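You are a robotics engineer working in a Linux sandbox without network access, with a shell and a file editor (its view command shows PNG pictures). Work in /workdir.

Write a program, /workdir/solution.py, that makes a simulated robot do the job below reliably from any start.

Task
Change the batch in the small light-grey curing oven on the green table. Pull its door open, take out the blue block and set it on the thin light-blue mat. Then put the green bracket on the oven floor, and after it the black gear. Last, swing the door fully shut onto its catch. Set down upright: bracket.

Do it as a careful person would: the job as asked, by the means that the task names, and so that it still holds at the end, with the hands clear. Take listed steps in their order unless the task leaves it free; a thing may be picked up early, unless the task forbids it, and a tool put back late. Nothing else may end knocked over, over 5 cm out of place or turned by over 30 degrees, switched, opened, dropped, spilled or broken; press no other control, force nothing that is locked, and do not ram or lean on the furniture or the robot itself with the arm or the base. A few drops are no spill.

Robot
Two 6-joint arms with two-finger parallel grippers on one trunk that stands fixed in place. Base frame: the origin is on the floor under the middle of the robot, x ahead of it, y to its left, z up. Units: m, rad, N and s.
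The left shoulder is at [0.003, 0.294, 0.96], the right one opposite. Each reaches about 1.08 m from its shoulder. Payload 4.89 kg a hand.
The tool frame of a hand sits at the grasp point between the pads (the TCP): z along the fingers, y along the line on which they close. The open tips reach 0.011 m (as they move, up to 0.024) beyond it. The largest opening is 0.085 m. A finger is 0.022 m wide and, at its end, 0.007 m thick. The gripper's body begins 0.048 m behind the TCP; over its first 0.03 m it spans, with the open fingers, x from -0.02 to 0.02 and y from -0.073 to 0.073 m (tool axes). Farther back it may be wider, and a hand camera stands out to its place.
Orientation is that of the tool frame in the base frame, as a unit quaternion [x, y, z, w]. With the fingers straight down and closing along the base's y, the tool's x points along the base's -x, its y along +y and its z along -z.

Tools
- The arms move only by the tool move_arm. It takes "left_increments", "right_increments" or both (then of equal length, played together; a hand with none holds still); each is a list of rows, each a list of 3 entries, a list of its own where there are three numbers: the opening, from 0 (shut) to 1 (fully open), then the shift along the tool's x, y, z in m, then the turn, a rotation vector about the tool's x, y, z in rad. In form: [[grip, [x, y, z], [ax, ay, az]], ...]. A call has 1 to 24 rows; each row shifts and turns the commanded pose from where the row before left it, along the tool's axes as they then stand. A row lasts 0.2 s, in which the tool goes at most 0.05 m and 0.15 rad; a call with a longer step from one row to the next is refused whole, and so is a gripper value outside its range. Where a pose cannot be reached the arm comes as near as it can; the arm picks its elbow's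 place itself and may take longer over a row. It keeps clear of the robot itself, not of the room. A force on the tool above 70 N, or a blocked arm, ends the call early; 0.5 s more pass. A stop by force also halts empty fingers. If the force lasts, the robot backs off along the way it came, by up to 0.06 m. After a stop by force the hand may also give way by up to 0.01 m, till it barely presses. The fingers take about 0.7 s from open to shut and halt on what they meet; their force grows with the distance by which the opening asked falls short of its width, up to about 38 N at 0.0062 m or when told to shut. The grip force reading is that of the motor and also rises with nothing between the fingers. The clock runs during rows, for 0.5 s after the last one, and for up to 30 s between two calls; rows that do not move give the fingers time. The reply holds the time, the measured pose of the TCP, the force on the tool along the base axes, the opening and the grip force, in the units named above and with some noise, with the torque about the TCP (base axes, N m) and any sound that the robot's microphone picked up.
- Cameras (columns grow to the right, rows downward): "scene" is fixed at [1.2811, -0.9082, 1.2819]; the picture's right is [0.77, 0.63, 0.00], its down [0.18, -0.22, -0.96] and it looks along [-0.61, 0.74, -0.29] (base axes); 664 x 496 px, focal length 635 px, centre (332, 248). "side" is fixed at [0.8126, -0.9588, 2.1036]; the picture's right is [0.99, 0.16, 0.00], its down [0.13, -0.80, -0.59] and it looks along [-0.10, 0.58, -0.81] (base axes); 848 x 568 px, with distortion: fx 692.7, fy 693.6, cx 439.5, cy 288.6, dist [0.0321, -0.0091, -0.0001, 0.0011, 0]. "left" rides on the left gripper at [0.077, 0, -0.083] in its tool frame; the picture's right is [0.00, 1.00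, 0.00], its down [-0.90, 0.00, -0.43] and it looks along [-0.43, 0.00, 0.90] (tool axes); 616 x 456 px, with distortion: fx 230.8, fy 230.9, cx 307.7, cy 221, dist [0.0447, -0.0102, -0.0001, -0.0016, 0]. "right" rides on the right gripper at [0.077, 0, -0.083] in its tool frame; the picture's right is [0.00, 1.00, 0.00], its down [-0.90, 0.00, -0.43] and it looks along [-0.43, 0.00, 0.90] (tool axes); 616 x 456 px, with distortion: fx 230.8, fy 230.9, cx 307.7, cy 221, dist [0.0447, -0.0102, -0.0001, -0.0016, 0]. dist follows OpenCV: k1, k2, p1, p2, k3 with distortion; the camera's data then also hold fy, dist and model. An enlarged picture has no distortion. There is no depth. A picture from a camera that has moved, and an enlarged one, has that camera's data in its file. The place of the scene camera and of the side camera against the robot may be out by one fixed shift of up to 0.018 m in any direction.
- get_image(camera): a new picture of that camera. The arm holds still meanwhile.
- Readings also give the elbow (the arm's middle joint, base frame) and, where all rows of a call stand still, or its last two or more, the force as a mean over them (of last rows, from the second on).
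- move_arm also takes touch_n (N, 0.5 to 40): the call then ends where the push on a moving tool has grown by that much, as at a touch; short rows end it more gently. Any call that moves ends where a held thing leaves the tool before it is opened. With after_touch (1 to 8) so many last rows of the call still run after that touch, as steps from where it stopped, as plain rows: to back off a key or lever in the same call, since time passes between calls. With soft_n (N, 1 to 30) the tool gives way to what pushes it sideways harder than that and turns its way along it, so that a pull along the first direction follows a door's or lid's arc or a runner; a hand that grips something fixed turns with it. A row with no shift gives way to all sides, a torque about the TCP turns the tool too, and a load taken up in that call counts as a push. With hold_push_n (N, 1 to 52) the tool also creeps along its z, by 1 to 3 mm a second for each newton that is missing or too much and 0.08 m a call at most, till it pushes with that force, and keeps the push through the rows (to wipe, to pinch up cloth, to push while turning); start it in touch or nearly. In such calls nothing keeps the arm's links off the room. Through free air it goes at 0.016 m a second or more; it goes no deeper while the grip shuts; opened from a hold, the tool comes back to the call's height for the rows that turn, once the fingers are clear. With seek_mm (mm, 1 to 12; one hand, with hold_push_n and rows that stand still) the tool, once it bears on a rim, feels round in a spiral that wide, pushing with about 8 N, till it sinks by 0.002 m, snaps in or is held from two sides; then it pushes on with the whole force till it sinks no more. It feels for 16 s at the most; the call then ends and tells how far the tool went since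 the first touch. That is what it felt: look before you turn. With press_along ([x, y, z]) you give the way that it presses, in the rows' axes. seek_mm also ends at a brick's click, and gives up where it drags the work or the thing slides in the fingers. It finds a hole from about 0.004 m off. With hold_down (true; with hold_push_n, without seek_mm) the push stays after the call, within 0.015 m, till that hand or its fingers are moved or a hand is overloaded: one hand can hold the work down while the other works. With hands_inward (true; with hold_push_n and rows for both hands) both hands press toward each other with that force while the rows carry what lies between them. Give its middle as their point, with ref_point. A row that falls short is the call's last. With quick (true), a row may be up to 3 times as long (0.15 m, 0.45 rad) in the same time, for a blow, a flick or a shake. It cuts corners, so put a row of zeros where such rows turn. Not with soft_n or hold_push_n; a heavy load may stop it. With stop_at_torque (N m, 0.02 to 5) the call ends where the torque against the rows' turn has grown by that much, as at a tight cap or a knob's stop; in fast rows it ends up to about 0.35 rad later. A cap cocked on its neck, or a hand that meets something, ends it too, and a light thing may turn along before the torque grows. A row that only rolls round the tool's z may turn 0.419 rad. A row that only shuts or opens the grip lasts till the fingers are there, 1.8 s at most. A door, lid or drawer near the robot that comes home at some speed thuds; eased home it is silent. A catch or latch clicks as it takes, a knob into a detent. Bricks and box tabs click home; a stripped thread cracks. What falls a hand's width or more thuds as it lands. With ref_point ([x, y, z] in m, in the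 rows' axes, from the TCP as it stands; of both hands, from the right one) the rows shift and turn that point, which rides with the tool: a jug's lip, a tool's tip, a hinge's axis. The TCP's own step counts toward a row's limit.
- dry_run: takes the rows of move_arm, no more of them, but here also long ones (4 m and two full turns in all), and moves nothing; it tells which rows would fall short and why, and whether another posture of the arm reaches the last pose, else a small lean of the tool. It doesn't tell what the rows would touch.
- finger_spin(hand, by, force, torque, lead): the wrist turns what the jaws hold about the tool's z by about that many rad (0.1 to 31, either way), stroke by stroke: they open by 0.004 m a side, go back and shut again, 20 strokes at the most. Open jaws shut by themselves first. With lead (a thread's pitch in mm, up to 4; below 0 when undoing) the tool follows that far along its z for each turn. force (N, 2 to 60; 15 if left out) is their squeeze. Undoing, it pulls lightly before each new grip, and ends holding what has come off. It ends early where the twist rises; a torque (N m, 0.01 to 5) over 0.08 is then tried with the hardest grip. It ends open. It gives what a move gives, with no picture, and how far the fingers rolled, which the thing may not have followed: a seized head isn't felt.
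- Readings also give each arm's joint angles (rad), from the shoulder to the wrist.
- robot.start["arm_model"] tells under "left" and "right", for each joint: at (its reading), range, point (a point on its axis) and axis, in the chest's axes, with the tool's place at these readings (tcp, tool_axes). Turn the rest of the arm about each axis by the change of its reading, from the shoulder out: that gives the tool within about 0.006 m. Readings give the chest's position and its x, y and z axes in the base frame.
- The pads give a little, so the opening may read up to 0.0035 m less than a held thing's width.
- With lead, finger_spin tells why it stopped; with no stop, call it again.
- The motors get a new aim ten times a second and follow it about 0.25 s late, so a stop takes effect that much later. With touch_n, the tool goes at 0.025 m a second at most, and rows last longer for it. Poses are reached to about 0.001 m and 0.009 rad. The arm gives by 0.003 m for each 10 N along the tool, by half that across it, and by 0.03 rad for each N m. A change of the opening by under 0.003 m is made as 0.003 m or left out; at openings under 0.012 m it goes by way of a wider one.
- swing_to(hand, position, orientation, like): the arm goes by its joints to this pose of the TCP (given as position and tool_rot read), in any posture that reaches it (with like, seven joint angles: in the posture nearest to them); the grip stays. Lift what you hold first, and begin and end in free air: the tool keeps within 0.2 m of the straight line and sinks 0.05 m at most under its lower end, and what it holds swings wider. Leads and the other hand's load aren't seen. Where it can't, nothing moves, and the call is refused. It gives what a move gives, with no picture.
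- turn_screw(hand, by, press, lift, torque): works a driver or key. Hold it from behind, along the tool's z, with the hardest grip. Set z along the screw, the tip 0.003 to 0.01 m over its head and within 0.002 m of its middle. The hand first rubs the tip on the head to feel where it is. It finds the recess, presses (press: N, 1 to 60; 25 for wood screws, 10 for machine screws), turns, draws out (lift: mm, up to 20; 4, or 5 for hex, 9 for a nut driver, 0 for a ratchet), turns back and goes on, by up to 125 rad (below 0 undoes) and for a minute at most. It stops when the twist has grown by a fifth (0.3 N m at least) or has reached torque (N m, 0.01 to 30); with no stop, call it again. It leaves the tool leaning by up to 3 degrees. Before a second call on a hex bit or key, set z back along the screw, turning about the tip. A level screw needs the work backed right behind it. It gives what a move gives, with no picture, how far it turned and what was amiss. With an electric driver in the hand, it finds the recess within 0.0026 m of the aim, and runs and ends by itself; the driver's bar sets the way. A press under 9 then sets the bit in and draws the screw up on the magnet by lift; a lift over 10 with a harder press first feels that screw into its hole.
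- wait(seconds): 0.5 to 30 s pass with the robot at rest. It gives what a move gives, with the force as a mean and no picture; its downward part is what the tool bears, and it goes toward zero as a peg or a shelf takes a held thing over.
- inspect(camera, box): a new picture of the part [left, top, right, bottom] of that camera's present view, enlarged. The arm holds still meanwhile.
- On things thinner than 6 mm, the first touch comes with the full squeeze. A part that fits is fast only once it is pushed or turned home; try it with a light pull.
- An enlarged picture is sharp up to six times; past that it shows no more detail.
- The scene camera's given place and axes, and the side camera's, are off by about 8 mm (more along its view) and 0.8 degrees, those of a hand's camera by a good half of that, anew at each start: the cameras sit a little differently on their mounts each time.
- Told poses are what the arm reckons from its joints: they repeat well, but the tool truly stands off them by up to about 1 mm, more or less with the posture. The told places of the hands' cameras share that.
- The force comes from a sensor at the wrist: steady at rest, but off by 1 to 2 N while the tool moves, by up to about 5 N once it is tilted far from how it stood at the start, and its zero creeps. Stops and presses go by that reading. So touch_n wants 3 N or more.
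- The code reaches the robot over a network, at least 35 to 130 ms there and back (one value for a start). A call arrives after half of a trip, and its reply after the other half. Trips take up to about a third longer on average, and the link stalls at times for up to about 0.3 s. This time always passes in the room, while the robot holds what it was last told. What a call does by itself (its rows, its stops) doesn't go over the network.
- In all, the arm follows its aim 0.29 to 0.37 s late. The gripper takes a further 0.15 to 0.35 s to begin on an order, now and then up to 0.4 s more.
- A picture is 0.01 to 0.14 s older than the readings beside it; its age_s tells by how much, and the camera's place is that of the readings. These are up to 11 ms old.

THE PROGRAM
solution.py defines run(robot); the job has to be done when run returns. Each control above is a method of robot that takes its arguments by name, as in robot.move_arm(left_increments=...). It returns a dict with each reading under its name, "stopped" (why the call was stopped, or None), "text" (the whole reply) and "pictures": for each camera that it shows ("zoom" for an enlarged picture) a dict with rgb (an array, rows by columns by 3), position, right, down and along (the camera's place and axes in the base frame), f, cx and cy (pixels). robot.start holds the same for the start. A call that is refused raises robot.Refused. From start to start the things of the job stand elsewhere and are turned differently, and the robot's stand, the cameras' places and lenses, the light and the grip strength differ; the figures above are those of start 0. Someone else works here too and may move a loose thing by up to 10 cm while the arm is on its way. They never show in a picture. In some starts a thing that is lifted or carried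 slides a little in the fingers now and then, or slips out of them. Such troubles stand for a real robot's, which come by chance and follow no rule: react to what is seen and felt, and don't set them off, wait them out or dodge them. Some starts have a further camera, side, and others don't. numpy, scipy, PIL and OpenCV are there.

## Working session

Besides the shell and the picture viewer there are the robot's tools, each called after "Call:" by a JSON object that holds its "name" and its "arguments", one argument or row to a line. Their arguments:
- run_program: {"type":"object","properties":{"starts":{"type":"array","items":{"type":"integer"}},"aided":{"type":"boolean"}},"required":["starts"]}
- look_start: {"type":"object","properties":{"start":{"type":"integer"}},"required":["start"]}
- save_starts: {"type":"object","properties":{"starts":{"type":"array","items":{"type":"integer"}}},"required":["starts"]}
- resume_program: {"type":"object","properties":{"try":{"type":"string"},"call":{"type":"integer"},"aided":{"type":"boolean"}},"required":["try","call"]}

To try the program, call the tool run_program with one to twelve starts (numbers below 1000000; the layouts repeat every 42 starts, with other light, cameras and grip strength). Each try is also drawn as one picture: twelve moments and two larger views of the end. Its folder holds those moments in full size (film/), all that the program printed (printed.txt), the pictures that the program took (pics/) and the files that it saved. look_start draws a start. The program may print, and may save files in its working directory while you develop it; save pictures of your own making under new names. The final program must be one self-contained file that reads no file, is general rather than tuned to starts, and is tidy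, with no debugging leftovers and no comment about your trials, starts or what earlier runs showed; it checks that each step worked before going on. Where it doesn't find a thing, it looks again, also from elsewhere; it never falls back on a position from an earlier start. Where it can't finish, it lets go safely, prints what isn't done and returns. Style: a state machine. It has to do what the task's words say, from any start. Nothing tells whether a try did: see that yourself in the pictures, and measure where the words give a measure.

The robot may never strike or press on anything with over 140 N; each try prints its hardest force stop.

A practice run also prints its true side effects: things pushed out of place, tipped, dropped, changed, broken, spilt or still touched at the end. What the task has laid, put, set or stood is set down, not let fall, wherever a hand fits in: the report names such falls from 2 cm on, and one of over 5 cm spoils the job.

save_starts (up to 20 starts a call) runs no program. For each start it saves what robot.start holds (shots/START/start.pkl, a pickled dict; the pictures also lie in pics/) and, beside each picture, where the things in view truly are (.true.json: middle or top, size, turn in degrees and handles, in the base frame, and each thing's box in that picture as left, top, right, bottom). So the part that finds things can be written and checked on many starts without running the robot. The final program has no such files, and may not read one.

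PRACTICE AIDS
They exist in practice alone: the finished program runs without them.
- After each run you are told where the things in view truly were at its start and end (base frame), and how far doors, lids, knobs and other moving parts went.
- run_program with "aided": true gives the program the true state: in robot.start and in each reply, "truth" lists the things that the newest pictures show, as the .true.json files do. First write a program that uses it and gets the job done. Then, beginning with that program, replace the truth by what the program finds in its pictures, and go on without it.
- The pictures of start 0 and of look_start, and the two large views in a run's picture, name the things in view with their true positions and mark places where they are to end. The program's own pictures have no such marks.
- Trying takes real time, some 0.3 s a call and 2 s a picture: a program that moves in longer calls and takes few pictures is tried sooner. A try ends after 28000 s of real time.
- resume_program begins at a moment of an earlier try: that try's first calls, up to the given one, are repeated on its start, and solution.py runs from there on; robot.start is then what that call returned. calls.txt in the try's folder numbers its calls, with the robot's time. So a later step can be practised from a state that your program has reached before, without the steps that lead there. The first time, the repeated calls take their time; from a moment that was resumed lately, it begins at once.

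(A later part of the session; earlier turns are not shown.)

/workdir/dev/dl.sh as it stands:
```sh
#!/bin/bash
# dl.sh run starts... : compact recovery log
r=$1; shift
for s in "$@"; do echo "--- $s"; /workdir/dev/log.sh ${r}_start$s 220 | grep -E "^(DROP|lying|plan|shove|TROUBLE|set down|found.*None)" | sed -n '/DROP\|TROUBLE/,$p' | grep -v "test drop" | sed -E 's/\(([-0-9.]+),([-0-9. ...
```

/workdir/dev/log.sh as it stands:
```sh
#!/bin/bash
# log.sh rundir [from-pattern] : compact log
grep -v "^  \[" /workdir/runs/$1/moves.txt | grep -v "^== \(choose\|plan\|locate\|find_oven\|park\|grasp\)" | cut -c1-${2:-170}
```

Call:
{"name": "run_program", "arguments": {
  "starts": [1,3,4,5,14,21],
  "aided": true
}}

```text
start 1: the program ran to its end; ended at 809 s after 512 calls; force stops 0; side effects: none; picture: runs/031_start1/film.png
truly, at the start (base frame, m): curing oven door middle [0.786, 0.104, 1.049], turned to 0.0 degrees (shut 0.0, open 105.0); repair mat middle [0.646, -0.021, 0.901], turned 48.0 degrees; freshly painted bracket middle [0.795, -0.231, 0.93], turned 57.0 degrees; greasy gear middle [0.847, -0.34, 0.92], turned 148.0 degrees; strap buckle middle [0.605, 0.036, 0.909], turned 56.0 degrees
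truly, at the end (base frame, m): curing oven door middle [0.786, 0.104, 1.049], turned to 0.0 degrees (shut 0.0, open 105.0); powder-coated block middle [0.663, -0.007, 0.915], turned 119.0 degrees; repair mat middle [0.639, -0.03, 0.901], turned 50.0 degrees; freshly painted bracket middle [0.9, 0.139, 0.97], turned 91.0 degrees; floor of the curing oven top [0.898, 0.205, 0.94], turned -45.0 degrees; greasy gear middle [0.813, 0.194, 0.96], turned 149.0 degrees; curing oven dial middle [0.926, -0.036, 1.03], turned to -0.0 degrees (shut 0.0, open 270.0); strap buckle middle [0.597, 0.027, 0.909], turned 58.0 degrees
truly, parts that move: curing oven door turns from 0 (shut) to 105 (open) degrees: 0 at the start, 0 to 102.3 on the way, 0 at the end; curing oven dial turns from 0 (shut) to 270 (open) degrees: -0 at the start, -0 to -0 on the way, -0 at the end; glue gun switch turns from 0 (shut) to 50 (open) degrees: -0 at the start, -0 to -0 on the way, -0 at the end; glue gun trigger slides from 0 (shut) to 3 (open) mm: -0 at the start, -0 to -0 on the way, -0 at the end; assembly table left top drawer slides from 0 (shut) to 383 (open) mm: 0 at the start, 0 to 0 on the way, 0 at the end; glue stick slides from 0 (shut) to 45 (open) mm: 0 at the start, 0 to 0 on the way, 0 at the end; assembly table left second drawer slides from 0 (shut) to 383 (open) mm: 0 at the start, 0 to 0 on the way, 0 at the end; assembly table left third drawer slides from 0 (shut) to 383 (open) mm: 0 at the start, 0 to 0 on the way, 0 at the end
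Trouble: test drop
Trouble: stopped in row 7 (right hand): the held thing left the tool; the commanded pose is now the measured one
Trouble: test drop
Trouble: test drop
Done: the block is on the mat, the bracket and the gear are in the oven, and its door is shut.

start 3: the program ran to its end; ended at 319 s after 143 calls; force stops 0; side effects: none; picture: runs/031_start3/film.png
truly, at the start (base frame, m): curing oven door middle [0.929, 0.318, 1.049], turned to 0.0 degrees (shut 0.0, open 105.0); powder-coated block middle [1.031, 0.293, 0.952], turned 166.0 degrees; repair mat middle [0.743, 0.267, 0.901], turned -171.0 degrees; freshly painted bracket middle [0.713, -0.097, 0.93], turned -172.0 degrees; greasy gear middle [0.664, 0.007, 0.92], turned 35.0 degrees
truly, at the end (base frame, m): curing oven door middle [0.772, 0.49, 1.049], turned to 102.2 degrees (shut 0.0, open 105.0); powder-coated block middle [1.081, 0.212, 0.952], turned 166.0 degrees; repair mat middle [0.743, 0.267, 0.901], turned -171.0 degrees; freshly painted bracket middle [0.713, -0.097, 0.93], turned -172.0 degrees; floor of the curing oven top [1.08, 0.31, 0.94], turned -90.0 degrees; greasy gear middle [0.664, 0.007, 0.92], turned 35.0 degrees; curing oven dial middle [0.93, 0.12, 1.03], turned to -0.0 degrees (shut 0.0, open 270.0); strap buckle middle [0.739, 0.197, 0.909], turned -163.0 degrees; assembly table left top drawer middle [0.81, 0.17, 0.786], slid to 0.0 (shut 0.0, open 0.383); wooden box corner middle [0.87, -0.073, 0.935], turned -90.0 degrees; assembly table left second drawer middle [0.81, 0.17, 0.686], slid to 0.0 (shut 0.0, open 0.383)
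truly, parts that move: curing oven door turns from 0 (shut) to 105 (open) degrees: 0 at the start, 0 to 102.3 on the way, 102.2 at the end; curing oven dial turns from 0 (shut) to 270 (open) degrees: -0 at the start, -0 to -0 on the way, -0 at the end; glue gun switch turns from 0 (shut) to 50 (open) degrees: -0 at the start, -0 to -0 on the way, -0 at the end; glue gun trigger slides from 0 (shut) to 3 (open) mm: -0 at the start, -0 to -0 on the way, -0 at the end; assembly table left top drawer slides from 0 (shut) to 383 (open) mm: 0 at the start, 0 to 0 on the way, 0 at the end; glue stick slides from 0 (shut) to 45 (open) mm: 0 at the start, 0 to 0 on the way, 0 at the end; assembly table left second drawer slides from 0 (shut) to 383 (open) mm: 0 at the start, 0 to 0 on the way, 0 at the end
Trouble: there is no way to move the block
Trouble: there is no way to move the block
Trouble: there is no way to move the block
Trouble: there is no way to move the block
Trouble: there is no way to move the block
Trouble: there is no way to move the block
Trouble: there is no way to move the block
Trouble: there is no way to move the block
Trouble: there is no way to move the block
Trouble: there is no way to move the block
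Trouble: there is no way to move the block
Trouble: there is no way to move the block
Trouble: there is no way to move the block
Not done: the block isn't on the mat; the bracket isn't in the oven; the gear isn't in the oven; the door isn't known to be shut on its catch.

start 4: the program ran to its end; ended at 721 s after 398 calls; force stops 0; side effects: coated plate tipped; strap buckle was pushed out of place; picture: runs/031_start4/film.png
truly, at the start (base frame, m): curing oven door middle [0.644, 0.034, 1.049], turned to 0.0 degrees (shut 0.0, open 105.0); powder-coated block middle [0.76, 0.247, 0.952], turned -87.0 degrees; repair mat middle [0.589, -0.158, 0.901], turned -117.0 degrees; freshly painted bracket middle [0.73, -0.462, 0.93], turned 143.0 degrees; floor of the curing oven top [0.757, 0.134, 0.94], turned -45.0 degrees; greasy gear middle [0.838, -0.449, 0.92], turned -104.0 degrees; strap buckle middle [0.644, -0.202, 0.909], turned -109.0 degrees; curing oven dial middle [0.785, -0.106, 1.03], turned to -0.0 degrees (shut 0.0, open 270.0)
truly, at the end (base frame, m): curing oven door middle [0.635, 0.025, 1.049], turned to 4.9 degrees (shut 0.0, open 105.0); powder-coated block middle [0.762, -0.093, 0.927], turned 131.0 degrees; repair mat middle [0.589, -0.158, 0.901], turned -117.0 degrees; freshly painted bracket middle [0.774, 0.078, 0.97], turned 105.0 degrees; floor of the curing oven top [0.757, 0.134, 0.94], turned -45.0 degrees; greasy gear middle [0.696, 0.105, 0.96], turned 84.0 degrees; curing oven dial middle [0.785, -0.106, 1.03], turned to -0.0 degrees (shut 0.0, open 270.0); strap buckle middle [0.72, -0.188, 0.909], turned -145.0 degrees
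truly, parts that move: curing oven door turns from 0 (shut) to 105 (open) degrees: 0 at the start, 0 to 101.7 on the way, 4.9 at the end; curing oven dial turns from 0 (shut) to 270 (open) degrees: -0 at the start, -0 to -0 on the way, -0 at the end; glue gun switch turns from 0 (shut) to 50 (open) degrees: -0 at the start, -0 to -0 on the way, -0 at the end; glue gun trigger slides from 0 (shut) to 3 (open) mm: -0 at the start, -0 to -0 on the way, -0 at the end; glue stick slides from 0 (shut) to 45 (open) mm: 0 at the start, 0 to 0 on the way, 0 at the end; assembly table left top drawer slides from 0 (shut) to 383 (open) mm: 0 at the start, 0 to 0 on the way, 0 at the end; assembly table left second drawer slides from 0 (shut) to 383 (open) mm: 0 at the start, 0 to 0 on the way, 0 at the end; assembly table left third drawer slides from 0 (shut) to 383 (open) mm: 0 at the start, 0 to 0 on the way, 0 at the end
Trouble: test drop
Trouble: stopped in row 3 (right hand): the held thing left the tool; the commanded pose is now the measured one
Trouble: test drop
Trouble: stopped in row 12 (right hand): the force on the tool changed by as much as was asked; the commanded pose now lies on th
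Trouble: test drop
Trouble: stopped in row 4 (right hand): the held thing left the tool; the commanded pose is now the measured one
Trouble: stopped in row 4 (right hand): the held thing left the tool; the commanded pose is now the measured one
Trouble: stopped in row 4 (right hand): the held thing left the tool; the commanded pose is now the measured one
Not done: the door isn't known to be shut on its catch.

start 5: the program ran to its end; ended at 875 s after 497 calls; force stops 0; side effects: none; picture: runs/031_start5/film.png
truly, at the start (base frame, m): curing oven door middle [0.786, 0.104, 1.049], turned to 0.0 degrees (shut 0.0, open 105.0); powder-coated block middle [0.899, 0.089, 0.952], turned -178.0 degrees; repair mat middle [0.721, -0.099, 0.901], turned 135.0 degrees; freshly painted bracket middle [0.827, -0.269, 0.93], turned 89.0 degrees; greasy gear middle [0.914, -0.194, 0.92], turned -43.0 degrees; strap buckle middle [0.662, -0.137, 0.909], turned 143.0 degrees
truly, at the end (base frame, m): curing oven door middle [0.786, 0.104, 1.049], turned to 0.0 degrees (shut 0.0, open 105.0); powder-coated block middle [0.739, -0.084, 0.915], turned 179.0 degrees; repair mat middle [0.721, -0.099, 0.901], turned 135.0 degrees; freshly painted bracket middle [0.9, 0.137, 0.97], turned 90.0 degrees; floor of the curing oven top [0.898, 0.205, 0.94], turned -45.0 degrees; greasy gear middle [0.815, 0.194, 0.96], turned 135.0 degrees; strap buckle middle [0.662, -0.137, 0.909], turned 143.0 degrees; curing oven dial middle [0.926, -0.036, 1.03], turned to -0.0 degrees (shut 0.0, open 270.0)
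truly, parts that move: curing oven door turns from 0 (shut) to 105 (open) degrees: 0 at the start, 0 to 102.2 on the way, 0 at the end; curing oven dial turns from 0 (shut) to 270 (open) degrees: -0 at the start, -0 to -0 on the way, -0 at the end; glue gun switch turns from 0 (shut) to 50 (open) degrees: -0 at the start, -0 to -0 on the way, -0 at the end; glue gun trigger slides from 0 (shut) to 3 (open) mm: -0 at the start, -0 to -0 on the way, -0 at the end; assembly table left top drawer slides from 0 (shut) to 383 (open) mm: 0 at the start, 0 to 0 on the way, 0 at the end; glue stick slides from 0 (shut) to 45 (open) mm: 0 at the start, 0 to 0 on the way, 0 at the end; assembly table left second drawer slides from 0 (shut) to 383 (open) mm: 0 at the start, 0 to 0 on the way, 0 at the end; assembly table left third drawer slides from 0 (shut) to 383 (open) mm: 0 at the start, 0 to 0 on the way, 0 at the end
Trouble: test drop
Trouble: stopped in row 3 (right hand): the held thing left the tool; the commanded pose is now the measured one
Trouble: test drop
Trouble: test drop
Trouble: the fingers didn't get hold of the gear
Trouble: the fingers didn't get hold of the gear
Trouble: the fingers didn't get hold of the gear
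Done: the block is on the mat, the bracket and the gear are in the oven, and its door is shut.

start 14: the program ran to its end; ended at 1049 s after 627 calls; force stops 0; side effects: none; picture: runs/031_start14/film.png
truly, at the start (base frame, m): curing oven door middle [0.574, 0.812, 1.049], turned to 0.0 degrees (shut 0.0, open 105.0); repair mat middle [0.502, 0.615, 0.901], turned 135.0 degrees; freshly painted bracket middle [0.831, 0.251, 0.93], turned -120.0 degrees; greasy gear middle [0.6, 0.448, 0.92], turned 1.0 degrees
truly, at the end (base frame, m): curing oven door middle [0.574, 0.812, 1.049], turned to 0.0 degrees (shut 0.0, open 105.0); powder-coated block middle [0.479, 0.632, 0.915], turned 63.0 degrees; repair mat middle [0.502, 0.615, 0.901], turned 135.0 degrees; freshly painted bracket middle [0.616, 0.915, 0.97], turned 0.0 degrees; floor of the curing oven top [0.686, 0.912, 0.94], turned -45.0 degrees; greasy gear middle [0.656, 0.848, 0.96], turned 37.0 degrees; curing oven dial middle [0.714, 0.672, 1.03], turned to -0.0 degrees (shut 0.0, open 270.0); strap buckle middle [0.443, 0.577, 0.909], turned 143.0 degrees
truly, parts that move: curing oven door turns from 0 (shut) to 105 (open) degrees: 0 at the start, 0 to 102.3 on the way, 0 at the end; curing oven dial turns from 0 (shut) to 270 (open) degrees: -0 at the start, -0 to -0 on the way, -0 at the end; glue gun switch turns from 0 (shut) to 50 (open) degrees: -0 at the start, -0 to -0 on the way, -0 at the end; glue gun trigger slides from 0 (shut) to 3 (open) mm: -0 at the start, -0 to -0 on the way, -0 at the end; glue stick slides from 0 (shut) to 45 (open) mm: 0 at the start, 0 to 0 on the way, 0 at the end; heat gun switch turns from 0 (shut) to 50 (open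) degrees: -0 at the start, -0 to -0 on the way, -0 at the end; assembly table left top drawer slides from 0 (shut) to 383 (open) mm: 0 at the start, 0 to 0 on the way, 0 at the end; assembly table left second drawer slides from 0 (shut) to 383 (open) mm: 0 at the start, 0 to 0 on the way, 0 at the end
Trouble: test drop
Trouble: test drop
Trouble: stopped in row 5 (left hand): the held thing left the tool; the commanded pose is now the measured one
Trouble: stopped in row 5 (left hand): the held thing left the tool; the commanded pose is now the measured one
Trouble: test drop
Trouble: stopped in row 10 (left hand): the held thing left the tool; the commanded pose is now the measured one
Trouble: the fingers didn't get hold of the gear
Trouble: the fingers didn't get hold of the gear
Trouble: the fingers didn't get hold of the gear
Trouble: stopped in row 2 (left hand): the held thing left the tool; the commanded pose is now the measured one
Trouble: stopped in row 8 (left hand): the held thing left the tool; the commanded pose is now the measured one
Done: the block is on the mat, the bracket and the gear are in the oven, and its door is shut.

start 21: the program ran to its end; ended at 809 s after 531 calls; force stops 0; side effects: none; picture: runs/031_start21/film.png
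truly, at the start (base frame, m): curing oven door middle [0.929, 0.218, 1.049], turned to 0.0 degrees (shut 0.0, open 105.0); repair mat middle [0.744, 0.244, 0.901], turned -8.0 degrees; freshly painted bracket middle [0.655, -0.057, 0.93], turned 13.0 degrees; greasy gear middle [0.668, -0.179, 0.92], turned -98.0 degrees; strap buckle middle [0.769, 0.31, 0.909], turned 0.0 degrees
truly, at the end (base frame, m): curing oven door middle [0.929, 0.218, 1.049], turned to 0.0 degrees (shut 0.0, open 105.0); powder-coated block middle [0.748, 0.237, 0.915], turned 46.0 degrees; repair mat middle [0.743, 0.244, 0.901], turned -8.0 degrees; freshly painted bracket middle [1.053, 0.239, 0.97], turned -42.0 degrees; floor of the curing oven top [1.08, 0.21, 0.94], turned -90.0 degrees; greasy gear middle [0.995, 0.185, 0.96], turned 56.0 degrees; strap buckle middle [0.768, 0.31, 0.909], turned 0.0 degrees; curing oven dial middle [0.93, 0.02, 1.03], turned to -0.0 degrees (shut 0.0, open 270.0)
truly, parts that move: curing oven door turns from 0 (shut) to 105 (open) degrees: 0 at the start, 0 to 102.5 on the way, 0 at the end; curing oven dial turns from 0 (shut) to 270 (open) degrees: -0 at the start, -0 to -0 on the way, -0 at the end; assembly table left top drawer slides from 0 (shut) to 383 (open) mm: 0 at the start, 0 to 0 on the way, 0 at the end; assembly table left second drawer slides from 0 (shut) to 383 (open) mm: 0 at the start, 0 to 0 on the way, 0 at the end; glue gun trigger slides from 0 (shut) to 3 (open) mm: -0 at the start, -0 to -0 on the way, -0 at the end; assembly table left third drawer slides from 0 (shut) to 383 (open) mm: 0 at the start, 0 to 0 on the way, 0 at the end; glue gun switch turns from 0 (shut) to 50 (open) degrees: -0 at the start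, -0 to -0 on the way, -0 at the end
Trouble: test drop
Trouble: the block isn't to be seen
Trouble: test drop
Trouble: stopped in row 5 (left hand): the held thing left the tool; the commanded pose is now the measured one
Trouble: test drop
Trouble: the fingers didn't get hold of the gear
Done: the block is on the mat, the bracket and the gear are in the oven, and its door is shut.
```

```bash
cd /workdir/dev; N=26 ./dl.sh 031 4 5 14 21; ./log.sh 031_start3 | grep -v "^==" | sed -n 7,16p
```

```text
--- 4
DROP block (0.101,-0.009,136) -0.009
TROUBLE  3 (right hand): the held thing left the tool
lying block (0.102,-0.040,142) tilt 90 q=0.96 err [-0. -1.  0.] TRUE tilt 90 [112]
plan block 18mm p75u h-30 w0.025 z0.945 (0.102,-0.040,142) -> (0.246,-0.150,-30)
dz 0.0008
lying block (0.248,-0.153,-28) tilt 90 q=0.99 err [-0. -2.  0.] TRUE tilt 90 [144]
plan bracket 17mm p33u h60 w0.006 z0.997 (0.559,-0.281,-172) -> (0.207,0.135,150)
DROP bracket (0.191,0.028,150) 0.02
TROUBLE  12 (right hand): the force on the tool changed by as much as was asked
lying bracket (0.561,-0.287,-174) tilt 0 q=0.96 err [-0. -2.  0.] TRUE tilt 0 [181]
plan bracket 17mm p33u h60 w0.006 z0.997 (0.561,-0.287,-174) -> (0.207,0.135,150)
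dz 0.0001
plan gear 18mm p45 h105 w0.025 z0.957 (0.627,-0.196,45) -> (0.132,0.095,75)
DROP gear (0.132,0.003,75) 0.003
lying gear (0.154,-0.033,-124) tilt 131 q=0.89 err [ 1. -1. -0.] TRUE tilt 130 [241]
plan gear 18mm p75 h-150 w0.059 z0.987 (0.154,-0.033,-124) -> (0.553,-0.243,30)
dz 0.0
lying gear (0.554,-0.249,28) tilt 90 q=0.91 err [-2. -3.  0.] TRUE tilt 90 [272]
plan gear 19mm p39u h90 w0.025 z0.957 (0.554,-0.249,28) -> (0.620,-0.250,-75)
dz 0.0015
plan gear 18mm p45 h90 w0.025 z0.997 (0.623,-0.251,45) -> (0.132,0.095,90)
dz 0.0002
lying block (0.248,-0.152,-29) tilt 90 q=1.00 err [ 0. -2.  0.] TRUE tilt 90 [343]
TROUBLE  4 (right hand): the held thing left the tool
--- 5
DROP block (0.228,-0.002,49) -0.002
TROUBLE  3 (right hand): the held thing left the tool
lying block (0.245,-0.009,32) tilt 24 q=1.00 err [ 1. -0. -2.] TRUE tilt 28 [89]
plan block 15mm p80u h45 w0.05 z0.960 (0.245,-0.009,32) -> (0.250,-0.155,45)
dz -0.0021
plan bracket 17mm p39u h45 w0.006 z0.957 (0.441,-0.224,134) -> (0.207,0.115,135)
DROP bracket (0.207,0.012,135) 0.0
lying bracket (0.207,0.014,141) tilt 35 q=0.97 err [-0.  1. -1.] TRUE tilt 36 [145]
plan bracket 18mm p60 h-60 w0.05 z0.997 (0.207,0.014,141) -> (0.460,-0.250,120)
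dz 0.0001
plan bracket 17mm p39u h45 w0.006 z0.957 (0.463,-0.251,120) -> (0.207,0.115,135)
dz -0.0005
plan gear 18mm p45 h105 w0.025 z0.957 (0.451,-0.112,45) -> (0.107,0.095,45)
DROP gear (0.107,0.011,45) 0.011
lying gear (0.128,-0.071,142) tilt 131 q=0.95 err [-4.  0.  2.] TRUE tilt 137 [228]
plan gear 12mm p45 h-60 w0.059 z0.998 (0.128,-0.071,142) -> (0.453,-0.237,120)
TROUBLE the fingers didn't get hold of the gear
lying gear (0.128,-0.072,139) tilt 131 q=0.87 err [-4.  0.  3.] TRUE tilt 136 [254]
plan gear 12mm p45 h-60 w0.059 z0.998 (0.128,-0.072,139) -> (0.453,-0.237,120)
lying gear (0.112,-0.074,33) tilt 131 q=0.78 err [-0. -8.  3.] TRUE tilt 136 [278]
plan gear 18mm p69 h-164 w0.059 z1.027 (0.112,-0.074,33) -> (0.468,-0.237,-30)
lying gear (0.130,-0.072,151) tilt 131 q=0.88 err [-5. -2.  3.] TRUE tilt 136 [299]
plan gear 11mm p29 h142 w0.059 z1.027 (0.130,-0.072,151) -> (0.473,-0.258,-30)
TROUBLE the fingers didn't get hold of the gear
lying gear (0.128,-0.072,141) tilt 131 q=0.87 err [-4.  1.  3.] TRUE tilt 136 [325]
plan gear 12mm p45 h-60 w0.059 z0.998 (0.128,-0.072,141) -> (0.453,-0.237,120)
--- 14
DROP block (0.180,0.017,106) 0.017
lying block (0.185,-0.002,-85) tilt 28 q=0.94 err [ 1.  0. -4.] TRUE tilt 30 [165]
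plan block 16mm p70 h105 w0.05 z0.960 (0.185,-0.002,-76) -> (0.215,-0.180,-75)
dz -0.0034
plan bracket 13mm p39u h135 w0.006 z0.957 (0.727,-0.203,-75) -> (0.107,0.115,45)
DROP bracket (0.107,0.029,45) 0.018
lying bracket (0.109,-0.040,24) tilt 0 q=0.98 err [-0.  0. -3.] TRUE tilt 3 [222]
plan bracket 12mm p33 h135 w0.006 z0.957 (0.109,-0.040,24) -> (0.107,0.115,45)
dz 0.0004
plan gear 18mm p45 h105 w0.025 z0.957 (0.424,-0.229,45) -> (0.182,0.095,60)
TROUBLE  5 (left hand): the held thing left the tool
lying gear (0.425,-0.228,106) tilt 0 q=0.97 err [-1. -1.  0.] TRUE tilt 0 [273]
plan gear 18mm p45 h105 w0.025 z0.957 (0.425,-0.228,106) -> (0.182,0.095,105)
TROUBLE  5 (left hand): the held thing left the tool
lying gear (0.424,-0.226,78) tilt 0 q=0.93 err [-1. -0.  0.] TRUE tilt 0 [299]
plan gear 18mm p45 h105 w0.025 z0.957 (0.424,-0.226,78) -> (0.182,0.095,90)
DROP gear (0.182,0.013,90) 0.013
lying gear (0.188,-0.069,84) tilt 131 q=0.94 err [ 0. -3. -0.] TRUE tilt 130 [330]
plan gear 14mm p43u h-135 w0.059 z0.987 (0.188,-0.069,84) -> (0.433,-0.242,30)
TROUBLE  10 (left hand): the held thing left the tool
lying gear (0.283,-0.115,148) tilt 131 q=0.91 err [-3. -1. -0.] TRUE tilt 130 [356]
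plan gear 16mm p30 h-150 w0.059 z0.956 (0.283,-0.115,148) -> (0.433,-0.242,120)
TROUBLE the fingers didn't get hold of the gear
lying gear (0.273,-0.122,141) tilt 131 q=0.91 err [-4. -1. -0.] TRUE tilt 130 [382]
plan gear 11mm p45 h-120 w0.059 z0.987 (0.273,-0.122,141) -> (0.428,-0.237,-30)
TROUBLE the fingers didn't get hold of the gear
--- 21
DROP block (0.159,-0.006,116) -0.006
lying block (0.138,-0.023,161) tilt 0 q=0.57 err [-1.  2.  1.] TRUE tilt 3 [130]
found block None
lying block (0.030,0.080,44) tilt 90 q=0.00 err [ 92. 119.  71.] TRUE tilt 3 [172]
TROUBLE the block isn't to be seen
lying block (0.139,-0.022,160) tilt 0 q=0.52 err [-0.  1.  1.] TRUE tilt 3 [184]
found block None
lying block (0.139,-0.022,158) tilt 0 q=0.65 err [-1.  1.  1.] TRUE tilt 3 [226]
plan block 9mm p70u h135 w0.05 z0.920 (0.139,-0.022,150) -> (0.130,-0.170,135)
dz 0.0024
plan bracket 7mm p33u h105 w0.006 z0.957 (0.423,-0.264,104) -> (0.132,0.155,-165)
DROP bracket (0.132,-0.008,-165) -0.004
lying bracket (0.141,-0.020,-161) tilt 90 q=0.99 err [ 1.  0. -2.] TRUE tilt 87 [280]
plan bracket 18mm p24 h-30 w0.006 z0.957 (0.141,-0.020,-161) -> (0.420,-0.250,-120)
dz 0.0037
plan bracket 7mm p39u h135 w0.006 z0.957 (0.422,-0.250,-118) -> (0.132,0.135,45)
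dz 0.0149
plan gear 17mm p45 h105 w0.025 z0.957 (0.546,-0.252,90) -> (0.182,0.075,75)
TROUBLE  5 (left hand): the held thing left the tool
lying gear (0.544,-0.253,99) tilt 0 q=0.92 err [-0. -0.  0.] TRUE tilt 0 [358]
plan gear 17mm p45 h105 w0.025 z0.957 (0.544,-0.253,99) -> (0.182,0.075,90)
DROP gear (0.182,0.019,90) 0.019
lying gear (0.180,-0.049,-39) tilt 180 q=0.90 err [ 3. -0.  1.] TRUE tilt 167 [389]
plan gear 13mm p29 h-52 w0.059 z0.987 (0.180,-0.049,-39) -> (0.373,-0.237,120)
dz 0.0006
lying gear (0.377,-0.263,79) tilt 131 q=0.87 err [10.  0. -7.] TRUE tilt 90 [421]
door seen 103.0 believed 103.0 true 102.2
found block (0.174,0.115,0.940,-103) q=0.96 err [1.9 1.9 0. ] -1deg h=0.025
found block (0.175,0.115,0.940,76) q=0.96 err [-2.8 -1.4  0. ] -0deg h=0.025
shove drag 0.02 (0.130,0.070,0.940,76)
  truth check err [-2.8 -1.4  0. ] -0deg h=0.025 {'tilt': 0}
still there block 0.0025 0.9
  truth check err [ 65.1 -68.2   0. ] -0deg h=0.025 {'tilt': 0}
still there block 0.0801 -0.07
found block (0.256,0.165,0.940,76) q=0.92 err [-2.3 -1.3  0. ] 0deg h=0.025
TROUBLE there is no way to move the block
```

```bash
cd /workdir; ls; ls dev; wc -l src/*.py dev/dbg.py; cat dev/build.sh
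```

```text
__pycache__
dev
pics
runs
shots
solution.py
src
start0
_all.py
_e.py
blocks.py
build.sh
cams.pkl
ck.py
dbg.py
dl.sh
ed.py
ev.py
exp1.py
exp2.py
exp3.py
exp4.py
exp5.py
exp6.py
exp7.py
exp_drop.py
exph.py
fake.py
feas.py
inoven.pkl
layouts.py
lib.py
lk.py
log.sh
m1.png
m2.png
mc.py
mcf.py
measure.py
mont.py
o1.txt
o2.txt
pv.py
real.py
sol_020.py
sol_027.py
sol_029.py
src_old
src_v2
src_v3
summ.py
summ2.py
t1.py
t10.py
t11.py
t12.py
t13.py
t14.py
t15.py
t16.py
t17.py
t18.py
t19.py
t2.py
t20.py
t21.py
t22.py
t23.py
t24.py
t25.py
t26.py
t27.py
t28.py
t29.py
t3.py
t30.py
t31.py
t32.py
t33.py
t34.py
t35.py
t36.py
t37.py
t38.py
t39.py
t4.py
t40.py
t41.py
t42.py
t43.py
t44.py
t45.py
t5.py
t6.py
t7.py
t8.out
t8.py
t9.py
   168 src/a_base.py
   140 src/b_arm.py
   232 src/c_world.py
    95 src/d_motion.py
   181 src/e_oven.py
   140 src/f_things.py
   310 src/g_sight.py
   446 src/h_plans.py
   509 src/i_job.py
   143 dev/dbg.py
  2364 total
#!/bin/bash
# build.sh [exp file] : dev build
cd /workdir
if [ -n "$1" ]; then cat $(ls src/*.py) dev/dbg.py $1 > solution.py; else cat src/*.py dev/dbg.py > solution.py; fi
python3 -m py_compile solution.py
```

```bash
cd /workdir; cat src/a_base.py src/b_arm.py
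```

```text
import collections
import itertools
import math

import cv2
import numpy as np
from scipy import ndimage, optimize
from scipy.spatial.transform import Rotation

rad = math.radians
UP = np.array([0.0, 0.0, 1.0])


class Trouble(Exception):
    """A step could not be carried out."""


# ---------------------------------------------------------------------------
# Poses and cameras
# ---------------------------------------------------------------------------

def pose(rot=None, pos=None):
    T = np.eye(4)
    if rot is not None:
        T[:3, :3] = rot
    if pos is not None:
        T[:3, 3] = pos
    return T


def rot_z(angle):
    c, s = math.cos(angle), math.sin(angle)
    return np.array([[c, -s, 0.0], [s, c, 0.0], [0.0, 0.0, 1.0]])


def turned_onto(a, b):
    """The least turn that takes one direction onto another."""
    return Rotation.align_vectors([b], [a])[0].as_matrix()


def flat_pose(x, y, z, yaw):
    return pose(rot_z(yaw), (x, y, z))


def yaw_of(T):
    return math.atan2(T[1, 0], T[0, 0])


def apply(T, points):
    return np.asarray(points, float) @ T[:3, :3].T + T[:3, 3]


def shifted(T, step):
    """The pose, or each of the poses, moved by a step given in the base frame."""
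    T = np.array(T)
    T[..., :3, 3] += step
    return T


def backed(T, distance):
    """The tool pose drawn back along its fingers."""
    return shifted(T, -distance * T[:3, 2])


def nudged(T, twist):
    """The pose moved by a shift and a rotation vector in its own axes."""
    return T @ pose(Rotation.from_rotvec(twist[3:]).as_matrix(), twist[:3])


def wrap(angle):
    return (angle + np.pi) % (2 * np.pi) - np.pi


def tool_axes(heading, pitch, roll=0.0):
    """Tool axes for fingers that point along `heading`, `pitch` below level.

    With roll 0 the jaws close level and the camera is on top; with roll pi it is underneath.
    """
    ch, sh, cp, sp = math.cos(heading), math.sin(heading), math.cos(pitch), math.sin(pitch)
    level = np.array([[sp * ch, sh, cp * ch], [sp * sh, -ch, cp * sh], [cp, 0.0, -sp]])
    return level @ rot_z(roll)


def pose_gap(A, B):
    turn = Rotation.from_matrix(A[:3, :3].T @ B[:3, :3]).magnitude()
    return float(np.linalg.norm(A[:3, 3] - B[:3, 3])), float(turn)


def between(A, B, step=0.01, turn=0.05):
    """Poses on the straight way from A (left out) to B."""
    far, angle = pose_gap(A, B)
    n = max(1, math.ceil(far / step), math.ceil(angle / turn))
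    vec = Rotation.from_matrix(A[:3, :3].T @ B[:3, :3]).as_rotvec()
    t = np.arange(1, n + 1)[:, None] / n
    out = np.tile(np.eye(4), (n, 1, 1))
    out[:, :3, :3] = A[:3, :3] @ Rotation.from_rotvec(t * vec).as_matrix()
    out[:, :3, 3] = A[:3, 3] + t * (B[:3, 3] - A[:3, 3])
    return out


def through(corners, step=0.025, turn=0.12):
    """Poses on the straight ways from each corner to the next, the first corner included."""
    return np.vstack([corners[0][None]] + [between(a, b, step, turn) for a, b in zip(corners, corners[1:])])


class View:
    """A picture with the place and lens of its camera."""

    def __init__(self, picture, camera):
        self.camera = camera
        self.rgb = np.ascontiguousarray(picture["rgb"], np.uint8)
        axes = np.column_stack([picture["right"], picture["down"], picture["along"]])
        self.told = pose(Rotation.from_matrix(axes).as_matrix(), picture["position"])
        self.T = self.told
        self.f = np.array([picture["f"], picture.get("fy", picture["f"])], float)
        self.c = np.array([picture["cx"], picture["cy"]], float) - 0.5
        self.dist = np.array(picture.get("dist", np.zeros(5)), float)
        self.size = np.array(self.rgb.shape[1::-1])
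        self.in_front, self.door = [], 0.0

    def _distorted(self, x, y):
        k1, k2, p1, p2, k3 = self.dist
        r2 = np.minimum(x * x + y * y, 3.5)
        gain = 1 + r2 * (k1 + r2 * (k2 + r2 * k3))
        return (x * gain + 2 * p1 * x * y + p2 * (r2 + 2 * x * x),
                y * gain + p1 * (r2 + 2 * y * y) + 2 * p2 * x * y)

    def project(self, points, T=None):
        """Pixels of points in the base frame; those behind the camera land far outside."""
        T = self.T if T is None else T
        p = (np.asarray(points) - T[:3, 3]) @ T[:3, :3]
        depth = np.maximum(p[..., 2], 1e-3)
        x, y = np.clip(p[..., 0] / depth, -9, 9), np.clip(p[..., 1] / depth, -9, 9)
        if self.dist.any():
            x, y = self._distorted(x, y)
        x = np.where(p[..., 2] > 0.01, x, 99.0)
        return np.stack([x, y], -1) * self.f + self.c

    def rays(self, pixels):
        seen = (np.asarray(pixels, float) - self.c) / self.f
        xy = seen.copy()
        for _ in range(8 if self.dist.any() else 0):
            xy += seen - np.stack(self._distorted(xy[..., 0], xy[..., 1]), -1)
        return np.concatenate([xy, np.ones_like(xy[..., :1])], -1) @ self.T[:3, :3].T

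    def on_level(self, pixels, z):
        """The points at height z that the pixels show."""
        d = self.rays(pixels)
        reach = (z - self.T[2, 3]) / np.minimum(d[..., 2:], -1e-3)
        return self.T[:3, 3] + d * reach

    def inside(self, pixels, margin=0.0):
        return ((pixels >= margin) & (pixels <= self.size - 1 - margin)).all(-1)

    def grey(self):
        return cv2.cvtColor(self.rgb, cv2.COLOR_RGB2GRAY).astype(np.float32)

    def unblocked(self):
        """1 where none of the balls `in_front` (the robot) covers the picture, else 0."""
        mask = np.ones(self.rgb.shape[:2], np.float32)
        for middles, radii in self.in_front:
            depths = (middles - self.T[:3, 3]) @ self.T[:3, 2]
            for pixel, radius, depth in zip(self.project(middles), radii, depths):
                if depth > 1.2 * radius and self.inside(pixel, -300):
                    cv2.circle(mask, pixel.round().astype(int).tolist(), int(1.1 * self.f[0] * radius / depth + 2), 0.0, -1)
        return mask


# ---------------------------------------------------------------------------
# Arm kinematics and shape
# ---------------------------------------------------------------------------

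UPPER_ARM, FOREARM, WRIST_LINK, HAND_LENGTH = 0.425, 0.392, 0.1, 0.242
SHOULDER_SIDE, ELBOW_SIDE, WRIST_SIDE = 0.138, 0.007, 0.134
MAX_OPENING = 0.085
HAND_CAMERA = np.array([0.077, 0.0, -0.083])
JOINT_LOW = np.array([-2.90, -1.55, 0.20, -1.08, 0.25, -3.02])
JOINT_HIGH = np.array([2.90, 1.85, 2.75, 4.68, 2.80, 3.02])


def ball_row(a, b, radius, spacing=0.8):
    """Balls (x, y, z, r) that fill a capsule."""
    a, b = np.array(a, float), np.array(b, float)
    n = max(1, math.ceil(np.linalg.norm(b - a) / (radius * spacing)))
    return np.column_stack([np.linspace(a, b, n + 1), np.full(n + 1, radius)])


def tip_reach(opening):
    """How far the fingertips stand out beyond the TCP."""
    return math.sqrt(0.0575 ** 2 - (opening / 2 - 0.0057) ** 2) - 0.033


def finger_balls(opening):
    """The two pads and their backs in the tool frame."""
    tip, half = tip_reach(opening), opening / 2
    rows = []
    for side in (-1, 1):
        for x in (-0.0075, 0.0075):
            y = side * (half + 0.004)
            rows.append(ball_row((x, y, tip - 0.0035), (x, y, tip - 0.0335), 0.0045, 1.7))
        rows.append(ball_row((0, side * (half + 0.007), tip - 0.025), (0, side * (half + 0.012), tip - 0.05), 0.012, 1.1))
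    return np.vstack(rows)


def hand_balls(opening):
    """The gripper's linkage and body, its camera and the box opposite the camera, in the tool frame."""
    tip, half = tip_reach(opening), opening / 2
    rows = [ball_row((0, 0, -0.095), (0, 0, -0.135), 0.042, 0.5),
            [(0.08, 0, -0.09, 0.026), (0.056, 0, -0.104, 0.016), (-0.041, 0, -0.1, 0.014)],
            [(-0.05, y, z, 0.006) for y in (-0.01, 0.0, 0.01) for z in (-0.085, -0.115)]]
    for side in (-1, 1):
        knuckle = side * (0.052 + 0.22 * half)
        rows.append(np.linspace((0, side * (half + 0.019), tip - 0.052, 0.014), (0, knuckle, -0.077, 0.015), 4))
        rows.append(np.linspace((0, side * (half + 0.004), tip - 0.05, 0.019), (0, side * 0.03, -0.08, 0.025), 3))
    return np.vstack(rows)


class Arm:
    """Kinematics of one arm. The left arm is the mirror image of the right one."""

    SHOULDER = np.vstack([ball_row((0, -0.01, 0), (0, 0.155, 0), 0.064), ball_row((0, 0, -0.1), (0, 0, 0.025), 0.064)])
    HOUSING = np.array(list(itertools.product(np.linspace(-0.049, 0.049, 9), np.linspace(0.07, 0.205, 16), [-0.06])))
    UPPER = np.vstack([ball_row((0, SHOULDER_SIDE, 0.06), (0, SHOULDER_SIDE, 0.38), 0.054),
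                       ball_row((0, 0.015, UPPER_ARM), (0, 0.155, UPPER_ARM), 0.064)])
    FORE = np.vstack([ball_row((0, ELBOW_SIDE, 0.07), (0, ELBOW_SIDE, 0.36), 0.043),
                      ball_row((0, -0.03, FOREARM), (0, 0.1, FOREARM), 0.045)])
    WRIST = ball_row((-0.028, WRIST_SIDE, 0), (0.07, WRIST_SIDE, 0), 0.044, 0.6)
    FLANGE = ball_row((0, 0, -HAND_LENGTH - 0.032), (0, 0, -0.16), 0.045, 0.6)

    def __init__(self, side, start):
        self.side = side
        self.mirror = np.array([1.0, -1.0 if side == "left" else 1.0, 1.0])
        self.base = np.add(start["chest position"], start["arm_model"][side]["point"][0])
        self.low, self.high = JOINT_LOW.copy(), JOINT_HIGH.copy()

    def _mirrored(self, R):
        return R * self.mirror[:, None] * self.mirror

    @staticmethod
    def _links(q):
        """Axes and origins of shoulder, upper arm, forearm, wrist and tool, unmirrored."""
        zero = np.zeros(len(q))
        ahead = np.stack([np.cos(q[:, 0]), np.sin(q[:, 0]), zero], -1)
        across = np.stack([-ahead[:, 1], ahead[:, 0], zero], -1)

        def leaning(angle):
            c, s = np.cos(angle)[:, None], np.sin(angle)[:, None]
            return np.stack([c * ahead - s * UP, across, s * ahead + c * UP], -1)

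        upper, fore, wrist = leaning(q[:, 1]), leaning(q[:, 1] + q[:, 2]), leaning(q[:, 1] + q[:, 2] - q[:, 3])
        elbow = UPPER_ARM * upper[:, :, 2]
        wrist_at = elbow + FOREARM * fore[:, :, 2]
        z = across * np.cos(q[:, 4:5]) - wrist[:, :, 2] * np.sin(q[:, 4:5])
        x = -wrist[:, :, 0] * np.cos(q[:, 5:6]) - np.cross(z, wrist[:, :, 0]) * np.sin(q[:, 5:6])
        tcp = wrist_at + WRIST_SIDE * across + WRIST_LINK * wrist[:, :, 0] + HAND_LENGTH * z
        origin = np.zeros_like(ahead)
        return ((leaning(zero), origin), (upper, origin), (fore, elbow), (wrist, wrist_at),
                (np.stack([x, np.cross(z, x), z], -1), tcp))

    def forward(self, q):
        R, p = self._links(np.atleast_2d(q))[-1]
        T = np.tile(np.eye(4), (len(p), 1, 1))
        T[:, :3, :3], T[:, :3, 3] = self._mirrored(R), p * self.mirror + self.base
        return T if np.ndim(q) == 2 else T[0]

    def inverse(self, T):
        """Joint angles (elbow up, wrist as at the start) for tool poses, and which of them can be had."""
        T = np.asarray(T).reshape(-1, 4, 4)
        R = self._mirrored(T[:, :3, :3])
        x, z = R[:, :, 0], R[:, :, 2]
        centre = (T[:, :3, 3] - self.base) * self.mirror - HAND_LENGTH * z
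        radius = np.maximum(np.hypot(centre[:, 0], centre[:, 1]), WRIST_SIDE)
        q0 = wrap(np.arctan2(centre[:, 1], centre[:, 0]) - np.arcsin(WRIST_SIDE / radius))
        ahead = np.stack([np.cos(q0), np.sin(q0), 0 * q0], -1)
        q4 = np.arccos(np.clip(z[:, 1] * ahead[:, 0] - z[:, 0] * ahead[:, 1], -1, 1))
        lean = np.arctan2(-(z * ahead).sum(-1), -z[:, 2])
        link = np.cos(lean)[:, None] * ahead - np.sin(lean)[:, None] * UP
        q5 = np.arctan2(-(x * np.cross(z, link)).sum(-1), -(x * link).sum(-1))
        wrist = centre - WRIST_LINK * link
        out, up = (wrist * ahead).sum(-1), wrist[:, 2]
        q2 = np.arccos(np.clip((out ** 2 + up ** 2 - UPPER_ARM ** 2 - FOREARM ** 2) / (2 * UPPER_ARM * FOREARM), -1, 1))
        q1 = np.arctan2(out, up) - np.arctan2(FOREARM * np.sin(q2), UPPER_ARM + FOREARM * np.cos(q2))
        q3 = wrap(q1 + q2 - lean - 1.8) + 1.8
        q = np.stack([q0, q1, q2, q3, q4, q5], -1)
        return q, self.allowed(q)

    def allowed(self, q):
        """Within the joints' ranges, and with the wrist well off the shoulder's axis."""
        out = (UPPER_ARM * np.sin(q[:, 1]) + FOREARM * np.sin(q[:, 1] + q[:, 2])
               + WRIST_LINK * np.cos(q[:, 1] + q[:, 2] - q[:, 3]))
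        return (q >= self.low).all(-1) & (q <= self.high).all(-1) & (out > 0.1)

    def spare(self, obstacles, now):
        """Narrows the first joint's range round `now`: the shoulder's housing hangs as low as the table's top."""
        q = np.zeros((291, 6))
        q[:, 0] = np.linspace(JOINT_LOW[0], JOINT_HIGH[0], len(q))
        outline = (self.HOUSING @ self._links(q)[0][0].transpose(0, 2, 1)) * self.mirror + self.base
        blocked = q[np.min([obstacle.distance(outline).min(1) for obstacle in obstacles], 0) < 0.003, 0]
        self.low[0] = min(now, blocked[blocked < now].max(initial=JOINT_LOW[0]))
        self.high[0] = max(now, blocked[blocked >= now].min(initial=JOINT_HIGH[0]))

    def balls(self, q, tool):
        """For each link, the middles (posture, ball, 3) and the radii of its balls; `tool` rides with the hand."""
        parts = (self.SHOULDER, self.UPPER, self.FORE, self.WRIST, np.vstack([self.FLANGE, tool]) * [*self.mirror, 1])
        return [((part[:, :3] @ R.transpose(0, 2, 1) + p[:, None]) * self.mirror + self.base, part[:, 3])
                for (R, p), part in zip(self._links(np.atleast_2d(q)), parts)]
```

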